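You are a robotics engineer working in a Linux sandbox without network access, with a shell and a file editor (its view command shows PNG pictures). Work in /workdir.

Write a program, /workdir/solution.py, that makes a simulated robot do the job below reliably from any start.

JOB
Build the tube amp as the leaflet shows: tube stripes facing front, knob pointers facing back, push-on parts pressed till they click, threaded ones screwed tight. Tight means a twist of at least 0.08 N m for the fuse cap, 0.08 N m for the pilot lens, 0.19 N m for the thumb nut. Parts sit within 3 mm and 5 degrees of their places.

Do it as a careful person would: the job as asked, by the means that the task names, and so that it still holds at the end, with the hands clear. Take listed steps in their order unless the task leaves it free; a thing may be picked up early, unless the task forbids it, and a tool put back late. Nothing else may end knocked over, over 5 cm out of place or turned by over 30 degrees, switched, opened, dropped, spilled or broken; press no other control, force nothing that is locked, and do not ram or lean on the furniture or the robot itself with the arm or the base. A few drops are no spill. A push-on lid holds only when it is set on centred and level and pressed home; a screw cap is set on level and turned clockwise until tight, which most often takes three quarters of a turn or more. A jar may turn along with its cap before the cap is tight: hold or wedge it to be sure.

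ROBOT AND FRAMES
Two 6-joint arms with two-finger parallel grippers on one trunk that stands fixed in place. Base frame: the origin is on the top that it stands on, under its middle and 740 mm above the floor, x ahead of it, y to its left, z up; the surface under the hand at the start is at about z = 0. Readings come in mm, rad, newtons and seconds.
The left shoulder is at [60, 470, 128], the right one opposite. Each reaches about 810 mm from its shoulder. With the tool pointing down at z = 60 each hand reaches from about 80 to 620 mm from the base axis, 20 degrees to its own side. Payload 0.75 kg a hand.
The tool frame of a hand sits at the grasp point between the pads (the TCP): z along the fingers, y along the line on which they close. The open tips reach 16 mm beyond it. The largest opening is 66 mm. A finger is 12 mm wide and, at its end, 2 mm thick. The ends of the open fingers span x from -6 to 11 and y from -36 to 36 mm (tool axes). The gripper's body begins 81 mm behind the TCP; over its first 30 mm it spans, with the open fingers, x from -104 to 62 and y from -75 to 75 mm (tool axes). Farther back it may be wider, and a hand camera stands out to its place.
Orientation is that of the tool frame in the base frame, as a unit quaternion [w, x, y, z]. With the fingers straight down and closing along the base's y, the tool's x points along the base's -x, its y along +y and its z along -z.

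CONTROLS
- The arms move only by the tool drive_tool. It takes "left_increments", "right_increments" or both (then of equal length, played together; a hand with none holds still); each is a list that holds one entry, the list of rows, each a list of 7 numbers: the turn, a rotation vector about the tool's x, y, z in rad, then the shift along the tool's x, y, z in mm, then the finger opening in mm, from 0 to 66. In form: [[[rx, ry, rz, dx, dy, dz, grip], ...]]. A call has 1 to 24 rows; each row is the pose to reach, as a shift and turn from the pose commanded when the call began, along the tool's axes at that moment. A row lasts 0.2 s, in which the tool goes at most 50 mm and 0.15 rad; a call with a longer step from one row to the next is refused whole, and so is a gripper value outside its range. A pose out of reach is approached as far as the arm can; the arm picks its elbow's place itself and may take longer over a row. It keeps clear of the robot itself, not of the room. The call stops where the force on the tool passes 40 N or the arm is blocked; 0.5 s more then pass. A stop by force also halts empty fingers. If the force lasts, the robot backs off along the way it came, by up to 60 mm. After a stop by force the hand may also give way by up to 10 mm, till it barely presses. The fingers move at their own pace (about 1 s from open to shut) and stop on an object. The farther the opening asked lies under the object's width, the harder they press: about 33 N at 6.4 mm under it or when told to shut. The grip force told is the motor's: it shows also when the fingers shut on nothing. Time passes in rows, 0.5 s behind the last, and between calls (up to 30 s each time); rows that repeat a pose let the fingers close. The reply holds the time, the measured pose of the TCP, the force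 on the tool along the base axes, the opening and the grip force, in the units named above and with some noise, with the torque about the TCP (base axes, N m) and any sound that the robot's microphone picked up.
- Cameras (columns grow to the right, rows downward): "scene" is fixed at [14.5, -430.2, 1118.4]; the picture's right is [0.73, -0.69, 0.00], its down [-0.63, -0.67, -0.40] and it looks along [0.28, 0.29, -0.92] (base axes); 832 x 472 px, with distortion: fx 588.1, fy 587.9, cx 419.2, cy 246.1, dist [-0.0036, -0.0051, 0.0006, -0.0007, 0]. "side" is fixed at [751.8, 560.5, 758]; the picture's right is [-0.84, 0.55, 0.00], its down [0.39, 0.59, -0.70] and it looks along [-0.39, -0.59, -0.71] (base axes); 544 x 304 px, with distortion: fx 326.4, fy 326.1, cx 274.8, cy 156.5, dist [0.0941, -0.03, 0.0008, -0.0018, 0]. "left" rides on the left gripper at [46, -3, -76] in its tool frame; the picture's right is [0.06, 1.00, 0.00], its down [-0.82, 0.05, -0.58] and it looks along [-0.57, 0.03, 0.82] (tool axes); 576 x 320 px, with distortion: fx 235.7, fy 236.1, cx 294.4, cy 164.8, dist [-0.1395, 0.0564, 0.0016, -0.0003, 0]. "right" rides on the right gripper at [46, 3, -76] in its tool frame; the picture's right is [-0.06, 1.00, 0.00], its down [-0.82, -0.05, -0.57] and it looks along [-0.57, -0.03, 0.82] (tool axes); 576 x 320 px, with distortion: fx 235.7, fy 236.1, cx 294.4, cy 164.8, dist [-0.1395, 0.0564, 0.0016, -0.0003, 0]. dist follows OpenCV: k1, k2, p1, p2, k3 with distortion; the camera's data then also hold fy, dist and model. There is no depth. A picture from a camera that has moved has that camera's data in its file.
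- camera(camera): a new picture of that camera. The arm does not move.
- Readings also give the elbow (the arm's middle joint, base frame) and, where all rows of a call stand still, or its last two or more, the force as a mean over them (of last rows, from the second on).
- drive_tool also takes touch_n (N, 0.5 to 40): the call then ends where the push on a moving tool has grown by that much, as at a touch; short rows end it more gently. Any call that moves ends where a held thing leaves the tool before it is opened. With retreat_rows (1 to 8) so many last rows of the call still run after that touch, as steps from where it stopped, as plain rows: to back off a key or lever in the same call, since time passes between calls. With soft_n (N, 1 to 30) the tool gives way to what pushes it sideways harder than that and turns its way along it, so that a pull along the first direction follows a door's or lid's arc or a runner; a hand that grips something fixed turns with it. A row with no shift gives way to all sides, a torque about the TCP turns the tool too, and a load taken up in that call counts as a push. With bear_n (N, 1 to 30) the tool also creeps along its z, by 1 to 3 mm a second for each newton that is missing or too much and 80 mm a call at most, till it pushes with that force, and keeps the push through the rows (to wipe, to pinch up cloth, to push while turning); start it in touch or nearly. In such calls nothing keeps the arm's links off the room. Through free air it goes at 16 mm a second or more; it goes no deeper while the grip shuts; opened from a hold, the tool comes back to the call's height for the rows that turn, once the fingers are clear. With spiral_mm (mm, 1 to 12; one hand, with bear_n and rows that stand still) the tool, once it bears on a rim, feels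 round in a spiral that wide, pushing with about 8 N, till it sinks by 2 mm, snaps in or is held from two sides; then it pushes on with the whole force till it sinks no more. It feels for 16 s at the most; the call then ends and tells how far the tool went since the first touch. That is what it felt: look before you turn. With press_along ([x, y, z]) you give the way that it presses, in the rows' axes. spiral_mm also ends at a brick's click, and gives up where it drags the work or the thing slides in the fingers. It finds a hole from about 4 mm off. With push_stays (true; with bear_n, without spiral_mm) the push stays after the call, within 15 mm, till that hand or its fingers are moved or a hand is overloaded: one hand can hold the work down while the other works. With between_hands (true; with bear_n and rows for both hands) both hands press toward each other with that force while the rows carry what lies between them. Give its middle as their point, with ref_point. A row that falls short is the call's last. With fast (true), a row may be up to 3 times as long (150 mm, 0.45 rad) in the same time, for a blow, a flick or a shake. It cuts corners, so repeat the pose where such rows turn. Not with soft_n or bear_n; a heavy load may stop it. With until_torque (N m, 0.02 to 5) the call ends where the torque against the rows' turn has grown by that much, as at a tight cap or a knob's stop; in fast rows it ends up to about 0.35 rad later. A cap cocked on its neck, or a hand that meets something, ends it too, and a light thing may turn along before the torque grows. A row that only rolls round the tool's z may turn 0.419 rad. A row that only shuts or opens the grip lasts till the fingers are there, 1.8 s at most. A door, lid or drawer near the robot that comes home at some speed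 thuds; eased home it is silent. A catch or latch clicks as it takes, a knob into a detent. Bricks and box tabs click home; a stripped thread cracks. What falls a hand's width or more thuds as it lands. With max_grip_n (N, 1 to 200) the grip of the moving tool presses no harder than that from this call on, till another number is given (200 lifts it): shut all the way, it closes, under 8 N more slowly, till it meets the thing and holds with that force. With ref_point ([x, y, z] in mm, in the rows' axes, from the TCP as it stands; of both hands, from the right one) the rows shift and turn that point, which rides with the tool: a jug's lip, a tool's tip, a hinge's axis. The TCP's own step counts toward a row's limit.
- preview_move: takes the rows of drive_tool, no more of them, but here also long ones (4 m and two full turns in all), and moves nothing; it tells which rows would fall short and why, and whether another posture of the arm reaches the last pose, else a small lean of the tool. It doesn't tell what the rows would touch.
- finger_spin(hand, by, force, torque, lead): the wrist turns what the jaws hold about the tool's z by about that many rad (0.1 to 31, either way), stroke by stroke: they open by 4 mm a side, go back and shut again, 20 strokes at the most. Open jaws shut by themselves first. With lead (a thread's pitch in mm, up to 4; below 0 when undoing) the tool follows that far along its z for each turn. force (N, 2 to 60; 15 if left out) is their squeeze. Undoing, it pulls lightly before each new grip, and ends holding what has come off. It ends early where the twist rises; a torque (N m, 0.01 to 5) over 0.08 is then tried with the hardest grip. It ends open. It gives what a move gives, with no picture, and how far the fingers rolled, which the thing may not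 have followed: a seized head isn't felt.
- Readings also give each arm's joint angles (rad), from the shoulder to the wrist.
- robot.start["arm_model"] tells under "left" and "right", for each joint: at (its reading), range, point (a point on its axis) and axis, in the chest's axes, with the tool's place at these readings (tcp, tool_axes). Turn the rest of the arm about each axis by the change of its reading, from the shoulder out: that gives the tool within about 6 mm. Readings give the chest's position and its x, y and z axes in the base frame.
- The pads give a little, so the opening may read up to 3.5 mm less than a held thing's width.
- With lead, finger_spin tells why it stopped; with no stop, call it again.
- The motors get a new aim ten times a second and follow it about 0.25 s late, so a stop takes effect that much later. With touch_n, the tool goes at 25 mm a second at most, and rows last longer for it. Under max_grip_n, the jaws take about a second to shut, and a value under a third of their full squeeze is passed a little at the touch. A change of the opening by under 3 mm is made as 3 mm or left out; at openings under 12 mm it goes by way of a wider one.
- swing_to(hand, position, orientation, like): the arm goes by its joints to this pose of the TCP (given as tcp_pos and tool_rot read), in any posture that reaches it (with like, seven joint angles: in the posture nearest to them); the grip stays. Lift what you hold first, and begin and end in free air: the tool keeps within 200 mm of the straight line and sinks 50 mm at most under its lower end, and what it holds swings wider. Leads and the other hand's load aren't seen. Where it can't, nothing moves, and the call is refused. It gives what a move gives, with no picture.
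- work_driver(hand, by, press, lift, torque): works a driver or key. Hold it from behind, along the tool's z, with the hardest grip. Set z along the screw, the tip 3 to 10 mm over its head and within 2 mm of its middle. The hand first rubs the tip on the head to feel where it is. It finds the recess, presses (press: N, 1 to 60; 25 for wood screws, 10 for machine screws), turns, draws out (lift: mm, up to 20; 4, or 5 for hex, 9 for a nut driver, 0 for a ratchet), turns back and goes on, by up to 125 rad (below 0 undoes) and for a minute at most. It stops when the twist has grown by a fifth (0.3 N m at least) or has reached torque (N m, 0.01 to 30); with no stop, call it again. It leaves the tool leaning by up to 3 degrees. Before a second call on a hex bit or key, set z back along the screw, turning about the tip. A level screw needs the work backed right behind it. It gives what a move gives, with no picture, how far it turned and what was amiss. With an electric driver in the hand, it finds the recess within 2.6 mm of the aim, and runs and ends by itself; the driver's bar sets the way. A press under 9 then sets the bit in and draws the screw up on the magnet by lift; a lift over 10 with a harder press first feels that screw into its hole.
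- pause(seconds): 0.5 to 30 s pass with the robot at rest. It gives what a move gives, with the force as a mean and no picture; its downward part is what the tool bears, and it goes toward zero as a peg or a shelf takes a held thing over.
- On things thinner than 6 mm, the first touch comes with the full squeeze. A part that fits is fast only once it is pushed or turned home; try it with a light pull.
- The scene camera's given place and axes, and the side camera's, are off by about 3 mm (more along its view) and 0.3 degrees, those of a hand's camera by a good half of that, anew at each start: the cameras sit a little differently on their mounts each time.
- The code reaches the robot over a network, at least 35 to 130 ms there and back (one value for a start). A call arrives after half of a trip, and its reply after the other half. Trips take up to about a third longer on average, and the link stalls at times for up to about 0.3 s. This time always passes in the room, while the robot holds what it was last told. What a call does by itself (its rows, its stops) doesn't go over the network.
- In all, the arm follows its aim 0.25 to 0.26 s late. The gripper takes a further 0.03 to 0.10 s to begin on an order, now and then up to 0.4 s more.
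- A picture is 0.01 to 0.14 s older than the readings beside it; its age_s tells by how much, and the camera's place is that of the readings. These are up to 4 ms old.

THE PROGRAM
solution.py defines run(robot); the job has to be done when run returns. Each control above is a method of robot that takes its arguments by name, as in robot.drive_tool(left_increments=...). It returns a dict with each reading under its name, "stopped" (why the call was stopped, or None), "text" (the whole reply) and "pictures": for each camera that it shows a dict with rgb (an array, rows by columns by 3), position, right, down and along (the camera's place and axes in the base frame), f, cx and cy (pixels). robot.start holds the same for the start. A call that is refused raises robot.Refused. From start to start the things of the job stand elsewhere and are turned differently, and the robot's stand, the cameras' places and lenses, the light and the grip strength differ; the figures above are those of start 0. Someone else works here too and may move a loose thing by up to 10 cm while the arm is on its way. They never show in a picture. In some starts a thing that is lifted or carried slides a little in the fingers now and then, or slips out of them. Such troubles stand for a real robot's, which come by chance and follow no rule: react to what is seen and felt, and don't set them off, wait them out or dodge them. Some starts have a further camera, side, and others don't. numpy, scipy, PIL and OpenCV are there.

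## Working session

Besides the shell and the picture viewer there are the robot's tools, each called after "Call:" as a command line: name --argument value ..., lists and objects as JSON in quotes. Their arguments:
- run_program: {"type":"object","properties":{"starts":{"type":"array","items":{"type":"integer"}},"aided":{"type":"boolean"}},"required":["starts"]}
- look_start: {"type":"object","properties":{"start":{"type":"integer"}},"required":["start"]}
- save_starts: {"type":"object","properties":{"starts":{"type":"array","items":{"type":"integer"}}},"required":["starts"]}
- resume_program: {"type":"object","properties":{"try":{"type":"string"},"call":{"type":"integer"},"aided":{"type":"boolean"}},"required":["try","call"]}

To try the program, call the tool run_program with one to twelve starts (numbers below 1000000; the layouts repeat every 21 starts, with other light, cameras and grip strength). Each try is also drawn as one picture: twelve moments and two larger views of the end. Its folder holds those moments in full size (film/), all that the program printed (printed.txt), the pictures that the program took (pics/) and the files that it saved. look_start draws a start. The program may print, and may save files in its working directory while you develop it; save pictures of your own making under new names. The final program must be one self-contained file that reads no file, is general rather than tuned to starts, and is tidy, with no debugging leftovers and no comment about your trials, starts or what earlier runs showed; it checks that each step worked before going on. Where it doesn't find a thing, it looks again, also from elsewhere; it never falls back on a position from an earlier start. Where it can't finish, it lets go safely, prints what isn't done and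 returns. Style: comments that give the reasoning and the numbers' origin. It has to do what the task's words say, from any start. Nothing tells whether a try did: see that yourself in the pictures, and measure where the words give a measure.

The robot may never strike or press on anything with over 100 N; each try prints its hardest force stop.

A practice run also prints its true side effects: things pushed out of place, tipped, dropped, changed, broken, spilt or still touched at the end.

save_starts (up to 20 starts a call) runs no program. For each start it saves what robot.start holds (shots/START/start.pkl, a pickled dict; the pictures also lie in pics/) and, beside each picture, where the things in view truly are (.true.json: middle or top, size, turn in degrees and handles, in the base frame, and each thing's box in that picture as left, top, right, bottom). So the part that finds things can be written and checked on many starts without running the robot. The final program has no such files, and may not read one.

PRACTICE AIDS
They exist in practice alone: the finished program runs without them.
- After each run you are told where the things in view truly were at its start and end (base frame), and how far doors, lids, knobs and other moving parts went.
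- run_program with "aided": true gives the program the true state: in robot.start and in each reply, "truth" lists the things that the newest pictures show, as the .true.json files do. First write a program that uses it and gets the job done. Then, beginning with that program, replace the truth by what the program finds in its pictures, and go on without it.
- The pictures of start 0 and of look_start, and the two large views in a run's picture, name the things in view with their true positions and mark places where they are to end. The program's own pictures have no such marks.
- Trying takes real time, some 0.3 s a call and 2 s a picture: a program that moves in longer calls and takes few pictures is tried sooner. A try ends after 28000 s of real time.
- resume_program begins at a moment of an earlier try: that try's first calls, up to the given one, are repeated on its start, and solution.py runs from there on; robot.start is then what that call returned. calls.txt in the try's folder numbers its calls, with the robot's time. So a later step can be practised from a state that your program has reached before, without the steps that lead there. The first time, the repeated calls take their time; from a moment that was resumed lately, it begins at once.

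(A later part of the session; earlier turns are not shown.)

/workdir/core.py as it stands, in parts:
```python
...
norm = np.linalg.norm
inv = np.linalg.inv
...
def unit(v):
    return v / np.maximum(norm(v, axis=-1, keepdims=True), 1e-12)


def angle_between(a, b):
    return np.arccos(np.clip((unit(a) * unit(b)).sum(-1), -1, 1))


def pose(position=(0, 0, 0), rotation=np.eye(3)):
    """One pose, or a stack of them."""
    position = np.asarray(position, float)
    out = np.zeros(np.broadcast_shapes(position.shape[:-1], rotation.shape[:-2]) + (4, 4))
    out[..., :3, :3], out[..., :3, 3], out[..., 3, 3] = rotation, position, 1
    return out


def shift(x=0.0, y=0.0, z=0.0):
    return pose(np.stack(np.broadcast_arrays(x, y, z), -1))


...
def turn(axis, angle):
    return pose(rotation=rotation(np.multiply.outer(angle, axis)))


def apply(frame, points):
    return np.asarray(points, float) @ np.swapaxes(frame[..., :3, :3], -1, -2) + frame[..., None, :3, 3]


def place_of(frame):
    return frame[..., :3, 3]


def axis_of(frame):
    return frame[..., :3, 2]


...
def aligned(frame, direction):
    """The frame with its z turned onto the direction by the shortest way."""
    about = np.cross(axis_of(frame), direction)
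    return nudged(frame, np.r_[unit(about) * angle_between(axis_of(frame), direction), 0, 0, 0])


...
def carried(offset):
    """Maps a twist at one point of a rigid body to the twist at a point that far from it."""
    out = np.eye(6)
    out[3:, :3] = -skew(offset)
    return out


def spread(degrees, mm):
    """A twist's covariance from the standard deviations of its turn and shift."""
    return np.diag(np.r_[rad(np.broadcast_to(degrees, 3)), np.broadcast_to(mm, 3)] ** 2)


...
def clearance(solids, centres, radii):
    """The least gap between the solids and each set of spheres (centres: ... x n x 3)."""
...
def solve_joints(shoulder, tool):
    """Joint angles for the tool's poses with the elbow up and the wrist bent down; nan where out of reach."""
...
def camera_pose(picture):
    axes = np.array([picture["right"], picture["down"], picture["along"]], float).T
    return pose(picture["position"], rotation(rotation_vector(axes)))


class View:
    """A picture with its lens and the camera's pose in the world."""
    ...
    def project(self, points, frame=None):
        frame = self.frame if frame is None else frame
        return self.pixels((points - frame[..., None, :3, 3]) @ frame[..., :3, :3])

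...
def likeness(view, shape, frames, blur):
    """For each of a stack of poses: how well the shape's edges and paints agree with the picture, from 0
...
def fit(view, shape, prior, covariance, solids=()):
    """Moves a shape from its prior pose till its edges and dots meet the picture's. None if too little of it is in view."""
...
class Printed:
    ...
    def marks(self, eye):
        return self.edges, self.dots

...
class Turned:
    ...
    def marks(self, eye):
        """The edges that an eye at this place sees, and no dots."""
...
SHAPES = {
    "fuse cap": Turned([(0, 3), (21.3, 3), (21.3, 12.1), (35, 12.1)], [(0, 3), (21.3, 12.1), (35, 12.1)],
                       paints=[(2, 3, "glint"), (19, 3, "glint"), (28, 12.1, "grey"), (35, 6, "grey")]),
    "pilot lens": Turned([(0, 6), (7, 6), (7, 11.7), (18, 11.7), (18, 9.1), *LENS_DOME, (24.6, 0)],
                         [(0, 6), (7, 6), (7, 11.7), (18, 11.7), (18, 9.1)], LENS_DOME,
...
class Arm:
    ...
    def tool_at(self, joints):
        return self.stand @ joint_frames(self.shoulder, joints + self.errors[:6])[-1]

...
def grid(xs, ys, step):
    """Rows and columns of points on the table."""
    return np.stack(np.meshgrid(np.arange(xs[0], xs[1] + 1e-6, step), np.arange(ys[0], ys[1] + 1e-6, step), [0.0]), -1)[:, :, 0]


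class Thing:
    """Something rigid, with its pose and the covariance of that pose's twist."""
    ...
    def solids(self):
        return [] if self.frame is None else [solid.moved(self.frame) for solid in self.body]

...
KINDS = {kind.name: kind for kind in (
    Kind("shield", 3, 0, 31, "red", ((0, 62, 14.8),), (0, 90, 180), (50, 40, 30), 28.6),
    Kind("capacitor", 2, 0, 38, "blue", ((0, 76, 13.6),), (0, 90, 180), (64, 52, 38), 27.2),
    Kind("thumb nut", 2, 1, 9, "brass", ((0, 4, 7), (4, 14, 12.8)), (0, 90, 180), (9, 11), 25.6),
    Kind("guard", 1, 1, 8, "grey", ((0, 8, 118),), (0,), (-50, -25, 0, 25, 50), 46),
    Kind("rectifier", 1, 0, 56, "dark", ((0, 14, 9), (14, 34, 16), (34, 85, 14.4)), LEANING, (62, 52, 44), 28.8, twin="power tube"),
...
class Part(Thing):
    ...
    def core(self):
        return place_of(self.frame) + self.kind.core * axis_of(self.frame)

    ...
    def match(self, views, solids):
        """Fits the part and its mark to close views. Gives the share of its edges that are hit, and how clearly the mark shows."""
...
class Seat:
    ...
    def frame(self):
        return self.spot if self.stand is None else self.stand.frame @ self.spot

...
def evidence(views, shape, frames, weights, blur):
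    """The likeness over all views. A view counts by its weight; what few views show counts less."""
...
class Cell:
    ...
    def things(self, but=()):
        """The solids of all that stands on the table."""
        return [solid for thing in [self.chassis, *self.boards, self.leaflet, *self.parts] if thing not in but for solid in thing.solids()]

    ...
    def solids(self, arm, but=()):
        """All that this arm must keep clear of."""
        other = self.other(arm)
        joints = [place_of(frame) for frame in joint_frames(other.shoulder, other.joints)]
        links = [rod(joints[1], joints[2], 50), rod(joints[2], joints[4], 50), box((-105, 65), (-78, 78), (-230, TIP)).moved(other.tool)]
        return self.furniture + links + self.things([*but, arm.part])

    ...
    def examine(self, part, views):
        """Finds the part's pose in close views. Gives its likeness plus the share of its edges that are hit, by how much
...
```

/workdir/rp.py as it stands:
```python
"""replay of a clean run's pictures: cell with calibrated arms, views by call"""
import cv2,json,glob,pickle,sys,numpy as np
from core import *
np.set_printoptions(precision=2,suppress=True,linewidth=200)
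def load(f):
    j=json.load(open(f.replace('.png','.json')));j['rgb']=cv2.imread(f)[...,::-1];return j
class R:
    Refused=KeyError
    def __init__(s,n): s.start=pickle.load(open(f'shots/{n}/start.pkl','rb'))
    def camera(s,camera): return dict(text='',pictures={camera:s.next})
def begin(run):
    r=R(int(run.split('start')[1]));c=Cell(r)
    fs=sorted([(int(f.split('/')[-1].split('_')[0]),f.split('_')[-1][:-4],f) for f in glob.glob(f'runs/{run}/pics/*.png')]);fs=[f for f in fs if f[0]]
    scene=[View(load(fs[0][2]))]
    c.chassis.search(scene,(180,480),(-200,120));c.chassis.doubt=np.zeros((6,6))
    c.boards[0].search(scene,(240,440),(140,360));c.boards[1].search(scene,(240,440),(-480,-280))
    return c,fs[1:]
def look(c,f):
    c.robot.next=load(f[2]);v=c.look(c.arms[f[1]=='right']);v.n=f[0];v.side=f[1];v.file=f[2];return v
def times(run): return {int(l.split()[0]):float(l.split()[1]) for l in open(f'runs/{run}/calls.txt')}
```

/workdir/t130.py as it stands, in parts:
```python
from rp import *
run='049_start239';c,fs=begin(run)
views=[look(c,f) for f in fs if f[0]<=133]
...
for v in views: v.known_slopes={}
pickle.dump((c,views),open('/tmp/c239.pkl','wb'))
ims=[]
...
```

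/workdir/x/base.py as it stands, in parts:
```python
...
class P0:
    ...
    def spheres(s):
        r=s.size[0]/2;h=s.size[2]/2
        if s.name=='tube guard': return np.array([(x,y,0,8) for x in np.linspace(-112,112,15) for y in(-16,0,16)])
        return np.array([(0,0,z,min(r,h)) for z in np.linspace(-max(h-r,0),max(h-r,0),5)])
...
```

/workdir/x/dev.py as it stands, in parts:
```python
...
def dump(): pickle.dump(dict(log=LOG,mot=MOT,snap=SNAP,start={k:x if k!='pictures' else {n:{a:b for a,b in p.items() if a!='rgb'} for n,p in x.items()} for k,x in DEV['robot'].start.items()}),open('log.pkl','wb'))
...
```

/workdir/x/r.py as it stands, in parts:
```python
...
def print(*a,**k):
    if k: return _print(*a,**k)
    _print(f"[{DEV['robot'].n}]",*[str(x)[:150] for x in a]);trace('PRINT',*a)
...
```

View /workdir/v/a.png

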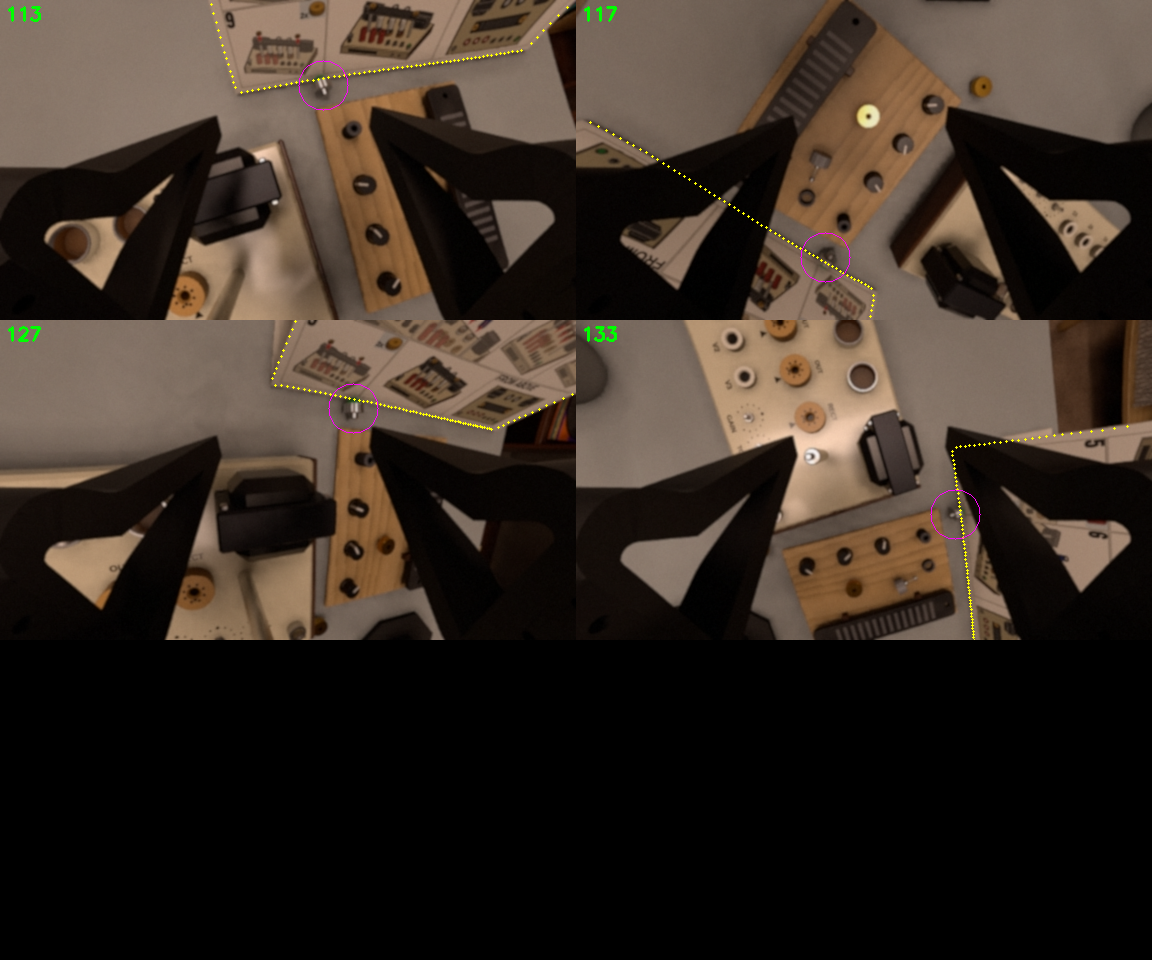

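```bash
cd /workdir && cat > t131.py <<'EOF'
from rp import *
run='049_start239';c,views=pickle.load(open('/tmp/c239.pkl','rb'))
fs=sorted([(int(f.split('/')[-1].split('_')[0]),f.split('_')[-1][:-4],f) for f in glob.glob(f'runs/{run}/pics/*.png')])
P=np.array([[496,-317,10.]]);out=[]
for n,s,f in fs:
    if s!='right' or n<134: continue
    j=json.load(open(f.replace('.png','.json')));a=c.arms[1]
    q=solve_joints(a.shoulder,camera_pose(j)@inv(a.nominal_mount));T=a.tool_at(q)@a.mount
    l=apply(inv(T),P)[0];aim=unit(np.array([0,-.25,1]))
    if norm(l)<200 and angle_between(l,aim)<.2: out.append((n,f,T))
print([o[0] for o in out])
ims=[]
for n,f,T in out[:40]:
    v=View(load(f));v.frame=T;uv=v.project(P)[0].astype(int);im=cv2.copyMakeBorder(cv2.imread(f),40,40,40,40,0)[uv[1]:uv[1]+80,uv[0]:uv[0]+80]
    im=cv2.resize(cv2.convertScaleAbs(im,alpha=1.5),None,fx=2,fy=2,interpolation=cv2.INTER_CUBIC);cv2.putText(im,str(n),(2,14),0,.5,(0,255,0),1);ims.append(im)
ims+=[0*ims[0]]*(-len(ims)%8)
cv2.imwrite('v/a.png',np.vstack([np.hstack(ims[i:i+8]) for i in range(0,len(ims),8)]))
EOF
time python3 t131.py
```

```text
[307, 310, 312, 325, 327, 329]
real	0m1.411s
user	0m1.116s
sys	0m0.110s
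```

View /workdir/v/a.png

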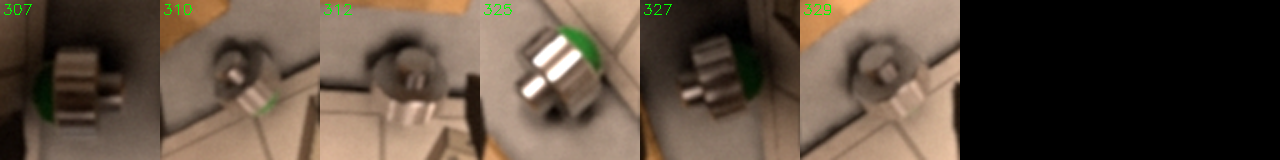

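```bash
cd /workdir && cat > t132.py <<'EOF'
from rp import *
run='049_start239';c,views=pickle.load(open('/tmp/c239.pkl','rb'))
fs=sorted([(int(f.split('/')[-1].split('_')[0]),f.split('_')[-1][:-4],f) for f in glob.glob(f'runs/{run}/pics/*.png')])
c.parts=[p for p in c.parts if p.kind.name not in('pilot lens','fuse cap')]
kind=KINDS['pilot lens'];ims=[]
V={f[0]:look(c,f) for f in fs if f[0] in (307,310,312,325,327,329)}
_r=Thing.refine
def r(t,*a,**k):
    s=_r(t,*a,**k);print('      share',s);return s
Thing.refine=r
for ns in ([307,310],[307,310,312],[325,327],[325,327,329],[307,325,327]):
    p=Part(kind,pose([496,-317,12])@turn(Y,np.pi/2)@shift(z=-15));c.parts.append(p);vs=[V[n] for n in ns]
    print(ns,[v.tracked for v in vs],c.examine(p,vs),p.core,axis_of(p.frame),'gap',clearance(c.leaflet.solids(),apply(p.frame,kind.spheres[:,:3])[None],kind.spheres[:,3]))
    print('   like',[likeness(v,kind.shape,p.frame[None],1.0)[0] for v in vs]);c.parts.remove(p)
    for v in vs:
        k=3;uv=v.project(p.core[None])[0].astype(int);im=cv2.copyMakeBorder(cv2.imread(v.file),40,40,40,40,0)[uv[1]:uv[1]+80,uv[0]:uv[0]+80]
        im=cv2.resize(cv2.convertScaleAbs(im,alpha=1.5),None,fx=k,fy=k,interpolation=cv2.INTER_CUBIC)
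        for e in v.project(apply(p.frame,kind.shape.marks(apply(inv(p.frame),[v.eye])[0])[0][:,:3])): cv2.circle(im,tuple(int(x) for x in (e-uv+40.5)*k),1,(0,255,255),-1)
        cv2.putText(im,str(v.n),(2,14),0,.5,(0,255,0),1);ims.append(im)
ims+=[0*ims[0]]*(-len(ims)%5)
cv2.imwrite('v/a.png',np.vstack([np.hstack(ims[i:i+5]) for i in range(0,len(ims),5)]))
EOF
time python3 t132.py
```

```text
      share 0.53
      share 0.44761904761904764
[307, 310] [False, False] (np.float64(0.780896605208471), np.float64(0.04216353361645611), 1) [ 497.86 -319.95    5.47] [ 0.06  0.04 -1.  ] gap [2.84]
   like [array([0.36]), array([0.06])]
      share 0.5096153846153846
      share 0.4158415841584158
      share 0.494949494949495
[307, 310, 312] [False, False, False] (np.float64(0.7563129575692503), np.float64(0.09761829113671835), 1) [ 497.72 -315.97    6.95] [ 0.56  0.4  -0.72] gap [3.65]
   like [array([0.3]), array([0.21]), array([0.23])]
      share 0.6428571428571429
      share 0.7708333333333334
[325, 327] [False, False] (np.float64(1.096647952925279), np.float64(0.043320956840458225), 1) [ 499.04 -313.91   11.5 ] [0.99 0.16 0.01] gap [4.45]
   like [array([0.45]), array([0.32])]
      share 0.4807692307692308
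      share 0.4649122807017544
      share 0.47572815533980584
[325, 327, 329] [False, False, False] (np.float64(0.7791656146533097), np.float64(0.07660953188446806), 1) [ 496.64 -312.82   10.31] [ 0.54  0.6  -0.59] gap [6.47]
   like [array([0.41]), array([0.33]), array([0.27])]
      share 0.5238095238095238
      share 0.49038461538461536
      share 0.5247524752475248
[307, 325, 327] [False, False, False] (np.float64(0.9200031188808355), np.float64(0.027024432794396425), 1) [ 498.24 -319.17    3.24] [ 0.12 -0.33 -0.94] gap [1.57]
   like [array([0.33]), array([0.23]), array([0.4])]
real	0m4.559s
user	0m4.577s
sys	0m0.117s
```

View /workdir/v/a.png

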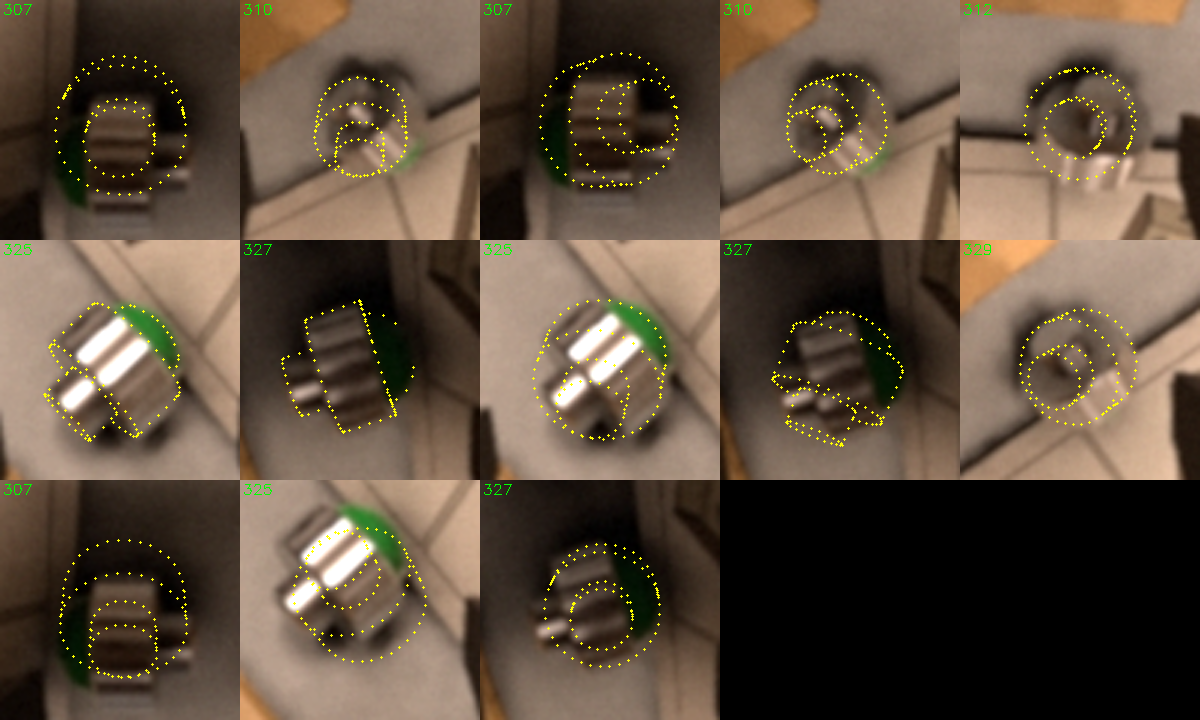

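```bash
cd /workdir && cat > t133.py <<'EOF'
from rp import *
run='049_start239';c,views=pickle.load(open('/tmp/c239.pkl','rb'))
fs=sorted([(int(f.split('/')[-1].split('_')[0]),f.split('_')[-1][:-4],f) for f in glob.glob(f'runs/{run}/pics/*.png')])
c.parts=[p for p in c.parts if p.kind.name not in('pilot lens','fuse cap')]
kind=KINDS['pilot lens'];ims=[]
V={f[0]:look(c,f) for f in fs if 133<f[0]<330 and f[1]=='right'}
print([n for n in V if V[n].tracked])
V={n:V[n] for n in (307,310,312,325,327,329)}
pickle.dump((c,V),open('/tmp/c239b.pkl','wb'))
F=aligned(pose([499,-314,11.7]),[.99,.16,0])@shift(z=-15)
for n,v in V.items():
    R=v.frame[:3,:3];d=grid((-7,7),(-7,7),.5).reshape(-1,3)@R.T
    s=likeness(v,kind.shape,pose(d)@F,1.0)[0];i=s.argmax()
    lever=carried(place_of(F)-v.eye);sd=np.sqrt(np.diag(lever@v.doubt@lever.T))[3:]
    f=fit(v,kind.shape,pose(d[i])@F,spread(2,1))
    print(n,'best',round(s[i],2),'at',d[i],'centre',round(s[len(s)//2],2),'sd',sd,'share',round(f.share,2),'joints',v.joints,'dist',norm(v.eye-place_of(F)).round())
EOF
time python3 t133.py
```

```text
[140, 147, 150, 157, 159, 215]
307 best 0.42 at [-0.56  0.36  0.25] centre 0.36 sd [0.42 0.46 0.53] share 0.58 joints [ 0.39  0.43  1.55 -0.1   1.16 -1.32] dist 133.0
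310 best 0.23 at [-0.25  2.58 -1.88] centre 0.14 sd [0.5  0.49 0.54] share 0.55 joints [ 0.54  0.24  1.75 -0.33  1.04  1.18] dist 177.0
312 best 0.28 at [-0.12  0.48  0.07] centre 0.26 sd [0.5  0.49 0.56] share 0.64 joints [ 0.29  0.12  2.06  0.15  0.55 -0.12] dist 150.0
325 best 0.45 at [-0.11  0.69  0.09] centre 0.4 sd [0.47 0.44 0.51] share 0.67 joints [0.06 0.27 2.04 1.02 0.72 1.41] dist 134.0
327 best 0.45 at [-0.88  0.46 -0.51] centre 0.33 sd [0.45 0.46 0.55] share 0.73 joints [ 0.5   0.48  1.45 -0.32  1.29  2.26] dist 147.0
329 best 0.27 at [0.44 0.13 0.54] centre 0.24 sd [0.51 0.48 0.55] share 0.54 joints [0.24 0.13 2.04 0.36 0.62 0.35] dist 154.0
real	0m3.212s
user	0m2.897s
sys	0m0.289s
```

```bash
cd /workdir && cat > t134.py <<'EOF'
from rp import *
import core,time
c,V=pickle.load(open('/tmp/c239b.pkl','rb'));kind=KINDS['pilot lens']
_s=core.seek;FOUND=[]
def s(*a): r=_s(*a);FOUND[:]=r;return r
core.seek=s
for ns in ([307,310],[307,310,312],[325,327],[325,327,329]):
  for rep in range(2):
    p=Part(kind,pose([497,-316,12])@turn(Y,np.pi)@shift(z=-15));c.parts.append(p);vs=[V[n] for n in ns];t=time.time()
    print(ns,np.round(c.examine(p,vs),2),p.core,axis_of(p.frame),len(FOUND),round(time.time()-t,2));seen=[]
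    for sc,f in FOUND:
        if any(axis_of(f)@a>.9 for a in seen) or len(seen)>5: continue
        seen.append(axis_of(f));p.frame,p.doubt=f,spread(4,2);t=time.time();sh=p.match(vs,c.things([p]))[0]
        after=evidence(vs,kind.shape,p.frame[None],np.ones((len(vs),1)),1.0)[0]
        print('     ',round(sc,2),round(sh,2),round(after,2),axis_of(f),axis_of(p.frame),p.core,round(time.time()-t,2))
    c.parts.remove(p)
EOF
time python3 t134.py
```

```text
[307, 310] [0.79 0.12 1.  ] [ 497.59 -320.29    7.22] [ 0.05  0.06 -1.  ] 13 0.67
      0.32 0.47 0.17 [ 0.06  0.01 -1.  ] [ 0.05  0.06 -1.  ] [ 497.59 -320.29    7.22] 0.33
      0.28 0.49 0.22 [ 0.2   0.46 -0.87] [ 0.1   0.53 -0.84] [ 497.94 -315.47    9.64] 0.29
      0.25 0.49 0.25 [ 0.57  0.58 -0.58] [ 0.57  0.58 -0.58] [ 502.84 -313.5     5.16] 0.29
      0.2 0.52 0.18 [ 0.98 -0.17  0.11] [1.   0.04 0.03] [ 499.79 -313.11    9.04] 0.28
      0.19 0.45 0.1 [ 0.31  0.95 -0.06] [ 0.35  0.93 -0.07] [ 499.86 -310.08    4.85] 0.28
      0.18 0.5 0.16 [0.82 0.23 0.52] [0.86 0.13 0.5 ] [ 503.83 -320.27   16.25] 0.3
[307, 310] [0.81 0.06 1.  ] [ 497.15 -320.08    5.75] [ 0.01 -0.08 -1.  ] 13 0.48
      0.32 0.48 0.14 [ 0.05 -0.16 -0.99] [ 0.01 -0.08 -1.  ] [ 497.15 -320.08    5.75] 0.3
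      0.26 0.59 0.23 [0.98 0.18 0.  ] [0.99 0.12 0.  ] [ 499.38 -312.16    9.35] 0.3
      0.25 0.48 0.25 [ 0.38  0.59 -0.71] [ 0.38  0.59 -0.71] [ 502.89 -314.72    8.28] 0.28
      0.2 0.48 0.16 [0.82 0.29 0.5 ] [0.84 0.2  0.5 ] [ 505.53 -319.96   13.01] 0.3
      0.17 0.46 0.16 [ 0.47  0.88 -0.09] [ 0.52  0.82 -0.24] [ 498.08 -310.89    7.33] 0.29
      0.17 0.5 0.12 [ 0.57 -0.74 -0.37] [ 0.51 -0.81 -0.29] [ 499.87 -310.85   11.6 ] 0.3
[307, 310, 312] [0.79 0.09 1.  ] [ 496.45 -315.9     6.92] [ 0.01 -0.23 -0.97] 14 0.81
      0.27 0.52 0.24 [-0.02 -0.17 -0.99] [ 0.01 -0.23 -0.97] [ 496.45 -315.9     6.92] 0.44
      0.22 0.43 0.18 [ 0.26  0.66 -0.71] [ 0.11  0.56 -0.82] [ 498.18 -315.42    9.39] 0.53
      0.21 0.49 0.19 [ 0.44  0.24 -0.86] [ 0.27  0.08 -0.96] [ 500.17 -314.43    6.59] 0.46
      0.2 0.5 0.2 [ 0.51 -0.66 -0.55] [ 0.51 -0.66 -0.55] [ 500.02 -315.02    6.21] 0.45
      0.18 0.52 0.13 [ 0.95 -0.17  0.27] [ 0.94 -0.07  0.34] [ 503.25 -317.35   12.28] 0.44
      0.17 0.5 0.09 [ 0.38  0.93 -0.03] [ 0.37  0.92 -0.1 ] [ 499.84 -310.59    5.3 ] 0.45
[307, 310, 312] [0.78 0.03 1.  ] [ 497.33 -317.71    3.54] [ 0.04 -0.04 -1.  ] 14 0.72
      0.28 0.5 0.15 [ 0.07 -0.03 -1.  ] [ 0.04 -0.04 -1.  ] [ 497.33 -317.71    3.54] 0.42
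      0.24 0.53 0.2 [ 0.95 -0.15 -0.27] [ 0.95 -0.16 -0.28] [ 496.71 -317.38    5.4 ] 0.43
      0.21 0.46 0.21 [ 0.33  0.64 -0.69] [ 0.33  0.64 -0.69] [ 499.03 -316.93   13.35] 0.44
      0.19 0.49 0.13 [ 0.67 -0.55 -0.5 ] [ 0.7  -0.44 -0.56] [ 499.19 -313.85    4.95] 0.44
      0.19 0.49 0.17 [ 0.68  0.72 -0.12] [ 0.56  0.78 -0.29] [ 498.16 -311.6     9.87] 0.45
      0.19 0.5 0.18 [ 0.45  0.22 -0.87] [ 0.36  0.1  -0.93] [ 500.72 -312.19    2.71] 0.46
[325, 327] [0.96 0.14 1.  ] [ 494.32 -316.95    5.03] [-0.21  0.18 -0.96] 13 0.63
      0.4 0.56 0.26 [-0.16  0.05 -0.99] [-0.21  0.18 -0.96] [ 494.32 -316.95    5.03] 0.33
      0.32 0.5 0.23 [ 0.44 -0.06 -0.9 ] [ 0.51 -0.14 -0.85] [ 502.2  -307.91    8.37] 0.32
      0.26 0.53 0.25 [-0.1   0.83 -0.55] [-0.07  0.82 -0.57] [ 496.22 -315.12    6.91] 0.32
      0.25 0.48 0.25 [ 0.65 -0.52 -0.56] [ 0.65 -0.52 -0.56] [ 503.38 -311.27   12.83] 0.32
      0.21 0.47 0.13 [-0.   -0.07  1.  ] [-0.03 -0.19  0.98] [ 495.05 -317.89    8.06] 0.35
      0.21 0.53 0.2 [0.7  0.55 0.47] [0.53 0.57 0.63] [ 497.78 -312.76   13.13] 0.3
[325, 327] [0.96 0.17 1.  ] [ 496.07 -314.41    7.71] [-0.02 -0.01 -1.  ] 13 0.5
      0.4 0.56 0.33 [-0.12 -0.05 -0.99] [-0.02 -0.01 -1.  ] [ 496.07 -314.41    7.71] 0.31
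      0.31 0.53 0.29 [ 0.61 -0.35 -0.71] [ 0.55 -0.36 -0.76] [ 502.89 -310.14   10.18] 0.32
      0.23 0.58 0.21 [0.44 0.58 0.68] [0.43 0.58 0.69] [ 497.21 -312.86   13.29] 0.32
      0.22 0.5 0.18 [-0.48  0.41  0.78] [-0.39  0.48  0.79] [ 499.12 -308.05   13.9 ] 0.35
      0.21 0.51 0.16 [0.01 0.08 1.  ] [-0.14  0.04  0.99] [ 498.01 -314.63    9.05] 0.32
      0.21 0.52 0.15 [0.   0.97 0.23] [0.09 0.96 0.28] [ 495.69 -316.39    4.56] 0.29
[325, 327, 329] [0.85 0.09 1.  ] [ 496.24 -313.43    3.55] [ 0.03  0.06 -1.  ] 13 0.78
      0.31 0.54 0.24 [ 0.01  0.06 -1.  ] [ 0.03  0.06 -1.  ] [ 496.24 -313.43    3.55] 0.44
      0.25 0.47 0.17 [ 0.52  0.7  -0.49] [ 0.49  0.76 -0.42] [ 498.81 -315.12    7.45] 0.45
      0.23 0.45 0.23 [0.74 0.68 0.04] [0.74 0.68 0.04] [ 499.22 -312.89   10.84] 0.49
      0.2 0.5 0.19 [ 0.67 -0.69 -0.26] [ 0.64 -0.7  -0.31] [ 502.29 -316.17    1.48] 0.46
      0.18 0.54 0.16 [0.58 0.53 0.62] [0.55 0.46 0.7 ] [ 497.85 -313.03   14.52] 0.45
      0.18 0.54 0.13 [0.22 0.12 0.97] [ 0.04 -0.01  1.  ] [ 493.87 -317.92    7.86] 0.45
[325, 327, 329] [0.86 0.1  1.  ] [ 496.35 -313.77    6.72] [ 0.01  0.   -1.  ] 13 0.71
      0.32 0.54 0.24 [-0.11  0.02 -0.99] [ 0.01  0.   -1.  ] [ 496.35 -313.77    6.72] 0.43
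      0.25 0.46 0.17 [ 0.22 -0.76 -0.61] [ 0.08 -0.83 -0.55] [ 497.32 -319.78    8.67] 0.45
      0.24 0.49 0.21 [ 0.44  0.05 -0.89] [ 0.48  0.01 -0.88] [ 497.29 -314.04    4.23] 0.45
      0.22 0.49 0.16 [ 0.86  0.51 -0.04] [ 0.86  0.45 -0.22] [ 496.99 -315.68    5.12] 0.43
      0.21 0.5 0.2 [ 0.55 -0.78 -0.28] [ 0.44 -0.84 -0.32] [ 496.85 -318.68    6.63] 0.42
      0.2 0.47 0.2 [ 0.45  0.72 -0.54] [ 0.45  0.72 -0.54] [ 504.35 -312.87    9.6 ] 0.52
real	0m24.201s
user	0m23.369s
sys	0m0.140s
```

```bash
cd /workdir && grep -l "examine" t*.py | xargs ls -lt | head; for f in $(grep -l "examine" t*.py | xargs ls -t | sed -n 2,4p); do echo "== $f"; cat $f; done; cat x/r.py; ls runs | awk -F_ '{print $1}' | uniq -c | tail -14
```

```text
-rw-r--r-- 1 agent agent  912 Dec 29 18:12 t134.py
-rw-r--r-- 1 agent agent 1549 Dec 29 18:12 t132.py
-rw-r--r-- 1 agent agent 1047 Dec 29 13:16 t116.py
-rw-r--r-- 1 agent agent 1195 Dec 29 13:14 t117.py
-rw-r--r-- 1 agent agent  888 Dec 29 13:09 t115.py
-rw-r--r-- 1 agent agent  969 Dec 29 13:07 t114.py
-rw-r--r-- 1 agent agent 1110 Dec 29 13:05 t112.py
-rw-r--r-- 1 agent agent  957 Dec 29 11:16 t109.py
-rw-r--r-- 1 agent agent  876 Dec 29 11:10 t107.py
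-rw-r--r-- 1 agent agent 1758 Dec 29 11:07 t106.py
== t132.py
from rp import *
run='049_start239';c,views=pickle.load(open('/tmp/c239.pkl','rb'))
fs=sorted([(int(f.split('/')[-1].split('_')[0]),f.split('_')[-1][:-4],f) for f in glob.glob(f'runs/{run}/pics/*.png')])
c.parts=[p for p in c.parts if p.kind.name not in('pilot lens','fuse cap')]
kind=KINDS['pilot lens'];ims=[]
V={f[0]:look(c,f) for f in fs if f[0] in (307,310,312,325,327,329)}
_r=Thing.refine
def r(t,*a,**k):
    s=_r(t,*a,**k);print('      share',s);return s
Thing.refine=r
for ns in ([307,310],[307,310,312],[325,327],[325,327,329],[307,325,327]):
    p=Part(kind,pose([496,-317,12])@turn(Y,np.pi/2)@shift(z=-15));c.parts.append(p);vs=[V[n] for n in ns]
    print(ns,[v.tracked for v in vs],c.examine(p,vs),p.core,axis_of(p.frame),'gap',clearance(c.leaflet.solids(),apply(p.frame,kind.spheres[:,:3])[None],kind.spheres[:,3]))
    print('   like',[likeness(v,kind.shape,p.frame[None],1.0)[0] for v in vs]);c.parts.remove(p)
    for v in vs:
        k=3;uv=v.project(p.core[None])[0].astype(int);im=cv2.copyMakeBorder(cv2.imread(v.file),40,40,40,40,0)[uv[1]:uv[1]+80,uv[0]:uv[0]+80]
        im=cv2.resize(cv2.convertScaleAbs(im,alpha=1.5),None,fx=k,fy=k,interpolation=cv2.INTER_CUBIC)
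        for e in v.project(apply(p.frame,kind.shape.marks(apply(inv(p.frame),[v.eye])[0])[0][:,:3])): cv2.circle(im,tuple(int(x) for x in (e-uv+40.5)*k),1,(0,255,255),-1)
        cv2.putText(im,str(v.n),(2,14),0,.5,(0,255,0),1);ims.append(im)
ims+=[0*ims[0]]*(-len(ims)%5)
cv2.imwrite('v/a.png',np.vstack([np.hstack(ims[i:i+5]) for i in range(0,len(ims),5)]))
== t116.py
from t106 import *
import core
D=pickle.load(open('/tmp/insp.pkl','rb'));want=[a.split(':') for a in sys.argv[1:]];ims=[];lab=[]
_seek=core.seek;S={}
def sk(*a): S['f']=_seek(*a);return S['f']
core.seek=sk
for r,cc in want:
  for run,call,name,at,ls in D:
    if run[2:3]+'_'+run[-3:]!=r or call!=int(cc): continue
    c=cell_of(ls[-1]);p=min([p for p in c.parts if p.kind.name==name],key=lambda p:norm(p.core-at))
    V=[vw(l) for l in ls[:4]];c.examine(p,V);s,f=S['f'][0];rs,rf=max([(o,w) for o,w in S['f'] if axis_of(w)@axis_of(f)<.5],key=lambda t:t[0])
    print(r,cc,len(ls),np.round([s,rs],2),[np.round([likeness(v,p.kind.shape,np.array([f,rf]),1.0)[0]],2) for v in V])
    for v in V:
        im=canvas(v,2)
        for fr,col in((f,(0,255,0)),(rf,(0,0,255))):
            F,e,sp=p.kind.shape.sketches(fr[None],v.eye);sp=sp[0];sp=sp[sp[:,3]>=8];mark(im,v,apply(F[0],e[0][:,:3]),col,2,0)
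            if len(sp): mark(im,v,apply(F[0],sp[:,:3]),col,2,1)
        ims.append(crop(im,v,at,90,2));lab.append(r+' '+cc)
sheet(ims,4,'v/a.png',1,lab)
== t117.py
# same-place flip test
from t106 import *
D=pickle.load(open('/tmp/insp.pkl','rb'));kind=sys.argv[1];step=int(sys.argv[2]);out=[]
for run,call,name,at,ls in [d for d in D if d[2]==kind][::step]:
    c=cell_of(ls[-1]);p=min([p for p in c.parts if p.kind.name==name],key=lambda p:norm(p.core-at))
    if norm(p.core-at)>12: continue
    for s in c.seats:
        if s.part is p: s.fast=False
    m=re.search(r'\[%d\] INSPECT.*? ax\[(.*?)\]'%call,open(f'runs/{run}/trace.txt').read());ax=np.array(m[1].split(),float)/100
    if run.endswith('228') and call>1030 and name=='capacitor' and (abs(ax[2])>.9 and call<2105 or call==1040): ax=-ax
    row=[]
    for n in sorted({2,len(ls)}):
        V=[vw(l) for l in ls[:n]];sc,lead,_=c.examine(p,V);sg=np.sign(axis_of(p.frame)@ax)
        e=evidence(V,p.kind.shape,np.array([p.frame,p.kind.flipped(p.frame)]),np.ones((n,2)),1.0)
        row+=[round(100*sg*(e[0]-e[1])),round(100*sg*lead)]
    if sc>1: out.append((*row,run[2:3]+'_'+run[-3:],call))
out.sort(key=lambda o:o[0]);print(kind,len(out),np.percentile([o[0] for o in out],[10,25,50,75]),np.percentile([o[1] for o in out],[10,25,50,75]));print(out[:16]);print(sorted(out,key=lambda o:o[1])[:16])
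_fill=Job.fill
def _f(j,s):
    i=j.seats.index(s);trace('SEAT',i,s.kind.name)
    try: _fill(j,s)
    except Trouble as e: trace('FILL TROUBLE',e);raise
    DONE.append(f"{i}@{DEV['robot'].n}");snap(j)
Job.fill=_f;DONE=[]
_print=print
def print(*a,**k):
    if k: return _print(*a,**k)
    _print(f"[{DEV['robot'].n}]",*[str(x)[:150] for x in a]);trace('PRINT',*a)
wrap_method(Job,'check_seated',lambda j,r,s,a:f"{r and round(r,1)} {where(s.part,s)} {truth_of(s.part)}")
wrap_method(Cell,'find_parts',lambda c,r,*a:'missing '+str([k.name for k in KINDS.values() if c.missing(k)])+' '+' '.join(describe(p) for p in r if len(r)<4 or p.kind.count==1))
def run(robot):
    j=begin(robot,RESUME);c=j.cell;t0=time.process_time();w0=time.time()
    try:
        if not RESUME: j.persist(c.get_to_know,j.empty_hands);snap(j);DONE.append(f"known@{DEV['robot'].n}")
        for i in TODO or range(19):
            s=j.seats[i];c.ear.clicks=0;j.planner.snags=[]
            if not s.fast and not j.persist(lambda:j.fill(s),lambda:j.recover(s)) and not s.filled: raise Trouble('seat %d'%i)
            j.empty_hands();j.press_again(s)
    except Trouble as e: print('GAVE UP',e)
    except Exception as e: _print('CRASH',repr(e),[(f.name,f.lineno) for f in traceback.extract_tb(e.__traceback__)][-4:])
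    try: j.withdraw()
    except Exception as e: _print('withdraw',repr(e))
    dump();_print(DONE[-1:],len(DONE),f'cpu {time.process_time()-t0:.0f} wall {time.time()-w0:.0f}');trace('DONE',*DONE)
      8 036
      1 037
      8 038
      8 039
      8 040
      1 041
      1 042
      8 043
      8 044
      8 045
      8 046
      8 047
      8 048
      8 049
```

```bash
cd /workdir && cat t106.py; ls -la /tmp/insp.pkl; cat t112.py; grep -l "insp.pkl','wb'" t*.py
```

```text
# twin discrimination for the big tubes on logged inspections
from lv import *


from core import *
class R:
    class Refused(Exception): pass
    def __init__(s): s.start=pickle.load(open('shots/0/start.pkl','rb'))
def cell_of(l):
    c=Cell(R());c.unseen=[]
    for s,(f,d) in zip((c.chassis,*c.boards,c.leaflet),l['stands']): s.frame,s.doubt=f,d
    c.parts=[]
    for d in l['parts']:
        p=Part(KINDS[d['kind']],d['frame']);p.doubt=d['doubt'].copy();p.sure=d['sure'];c.parts.append(p)
        if d['seat'] is not None: p.seat=c.seats[d['seat']];p.seat.part=p;p.seat.fast=True
    return c
def vw(l):
    pic=json.load(open(l['file']));pic['rgb']=np.array(Image.open(l['file'][:-4]+'png').convert('RGB'));v=View(pic)
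    v.frame=l['frame'];v.doubt=l['vdoubt'];v.rgb=pic['rgb'];v.block_fingers(inv(l['frame'])@l['tool'],l['width']);return v
def inspections(run,pat):
    L=looks(run);keys=sorted(L);n=0
    for line in open(f'runs/{run}/trace.txt'):
        m=re.match(r'\[(\d+)\] EXAMINE (.*) v(\d+)',line)
        if m: n=int(m[3])
        m=re.match(r'\[(\d+)\] INSPECT (TROUBLE the )?('+pat+r')@\[(.*?)\]',line)
        if m:
            i=keys.index(int(m[1]));ls=[L[k] for k in keys[i-n+1:i+1]];yield int(m[1]),m[3],np.array(m[4].split(),float),ls
if __name__=='__main__':
  for run in sys.argv[1:]:
    out=[]
    for call,name,at,ls in inspections(run,'power tube|rectifier'):
        c=cell_of(ls[-1]);p=min([p for p in c.parts if p.kind.name==name],key=lambda p:norm(p.core-at))
        if p.sure: continue
        V=[vw(l) for l in ls];s=c.examine(p,V)[0];t=p.taken_for(KINDS[p.kind.twin]);c.parts[c.parts.index(p)]=t;s2=c.examine(t,V)[0]
        out.append(f'{name[0]} v{len(V)} {s:.2f}/{s2:.2f}')
    print(run,*out,sep='  ',flush=True)
-rw-r--r-- 1 agent agent 24276700 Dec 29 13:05 /tmp/insp.pkl
from t106 import *
D=pickle.load(open('/tmp/insp.pkl','rb'))
for kindname,zs in(('capacitor',np.arange(0,77,0.5)),('shield',np.arange(0,63,0.5))):
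  acc=[]
  for run,call,name,at,ls in D:
    if name!=kindname or run.endswith('228'): continue
    c=cell_of(ls[-1]);p=min([p for p in c.parts if p.kind.name==name],key=lambda p:norm(p.core-at))
    if norm(p.core-at)>6: continue
    V=[vw(l) for l in ls];sc,lead,_=c.examine(p,V)
    if lead<0.07 or sc<1.4: continue
    for v in V:
        pp=Part(p.kind,p.frame);pp.doubt=spread(1,1);pp.refine(v,c.things([p]),spread(.01,.01))
        e=apply(inv(pp.frame),[v.eye])[0];a=np.arctan2(e[1],e[0]);row=[]
        for z in zs:
            R=p.kind.sections[0][2]-.2;E=ring(0,0,z,R,0,60);E=E[np.cos(np.arctan2(E[:,1],E[:,0])-a)>.55];E=moved_edges(pp.frame,E)
            uv,ac=v.normals(E);ok=v.sees(E[:,:3],c.things([p]));row.append(v.agreement(v.slopes(1.0),uv,ac,E[:,6])[ok].mean() if ok.sum()>5 else np.nan)
        acc.append(row)
    if len(acc)>50: break
  m=np.nanmean(acc,0);print(kindname,len(acc));print(' '.join(f'{z}:{100*x:.0f}' for z,x in zip(zs,m)))
t111.py
```

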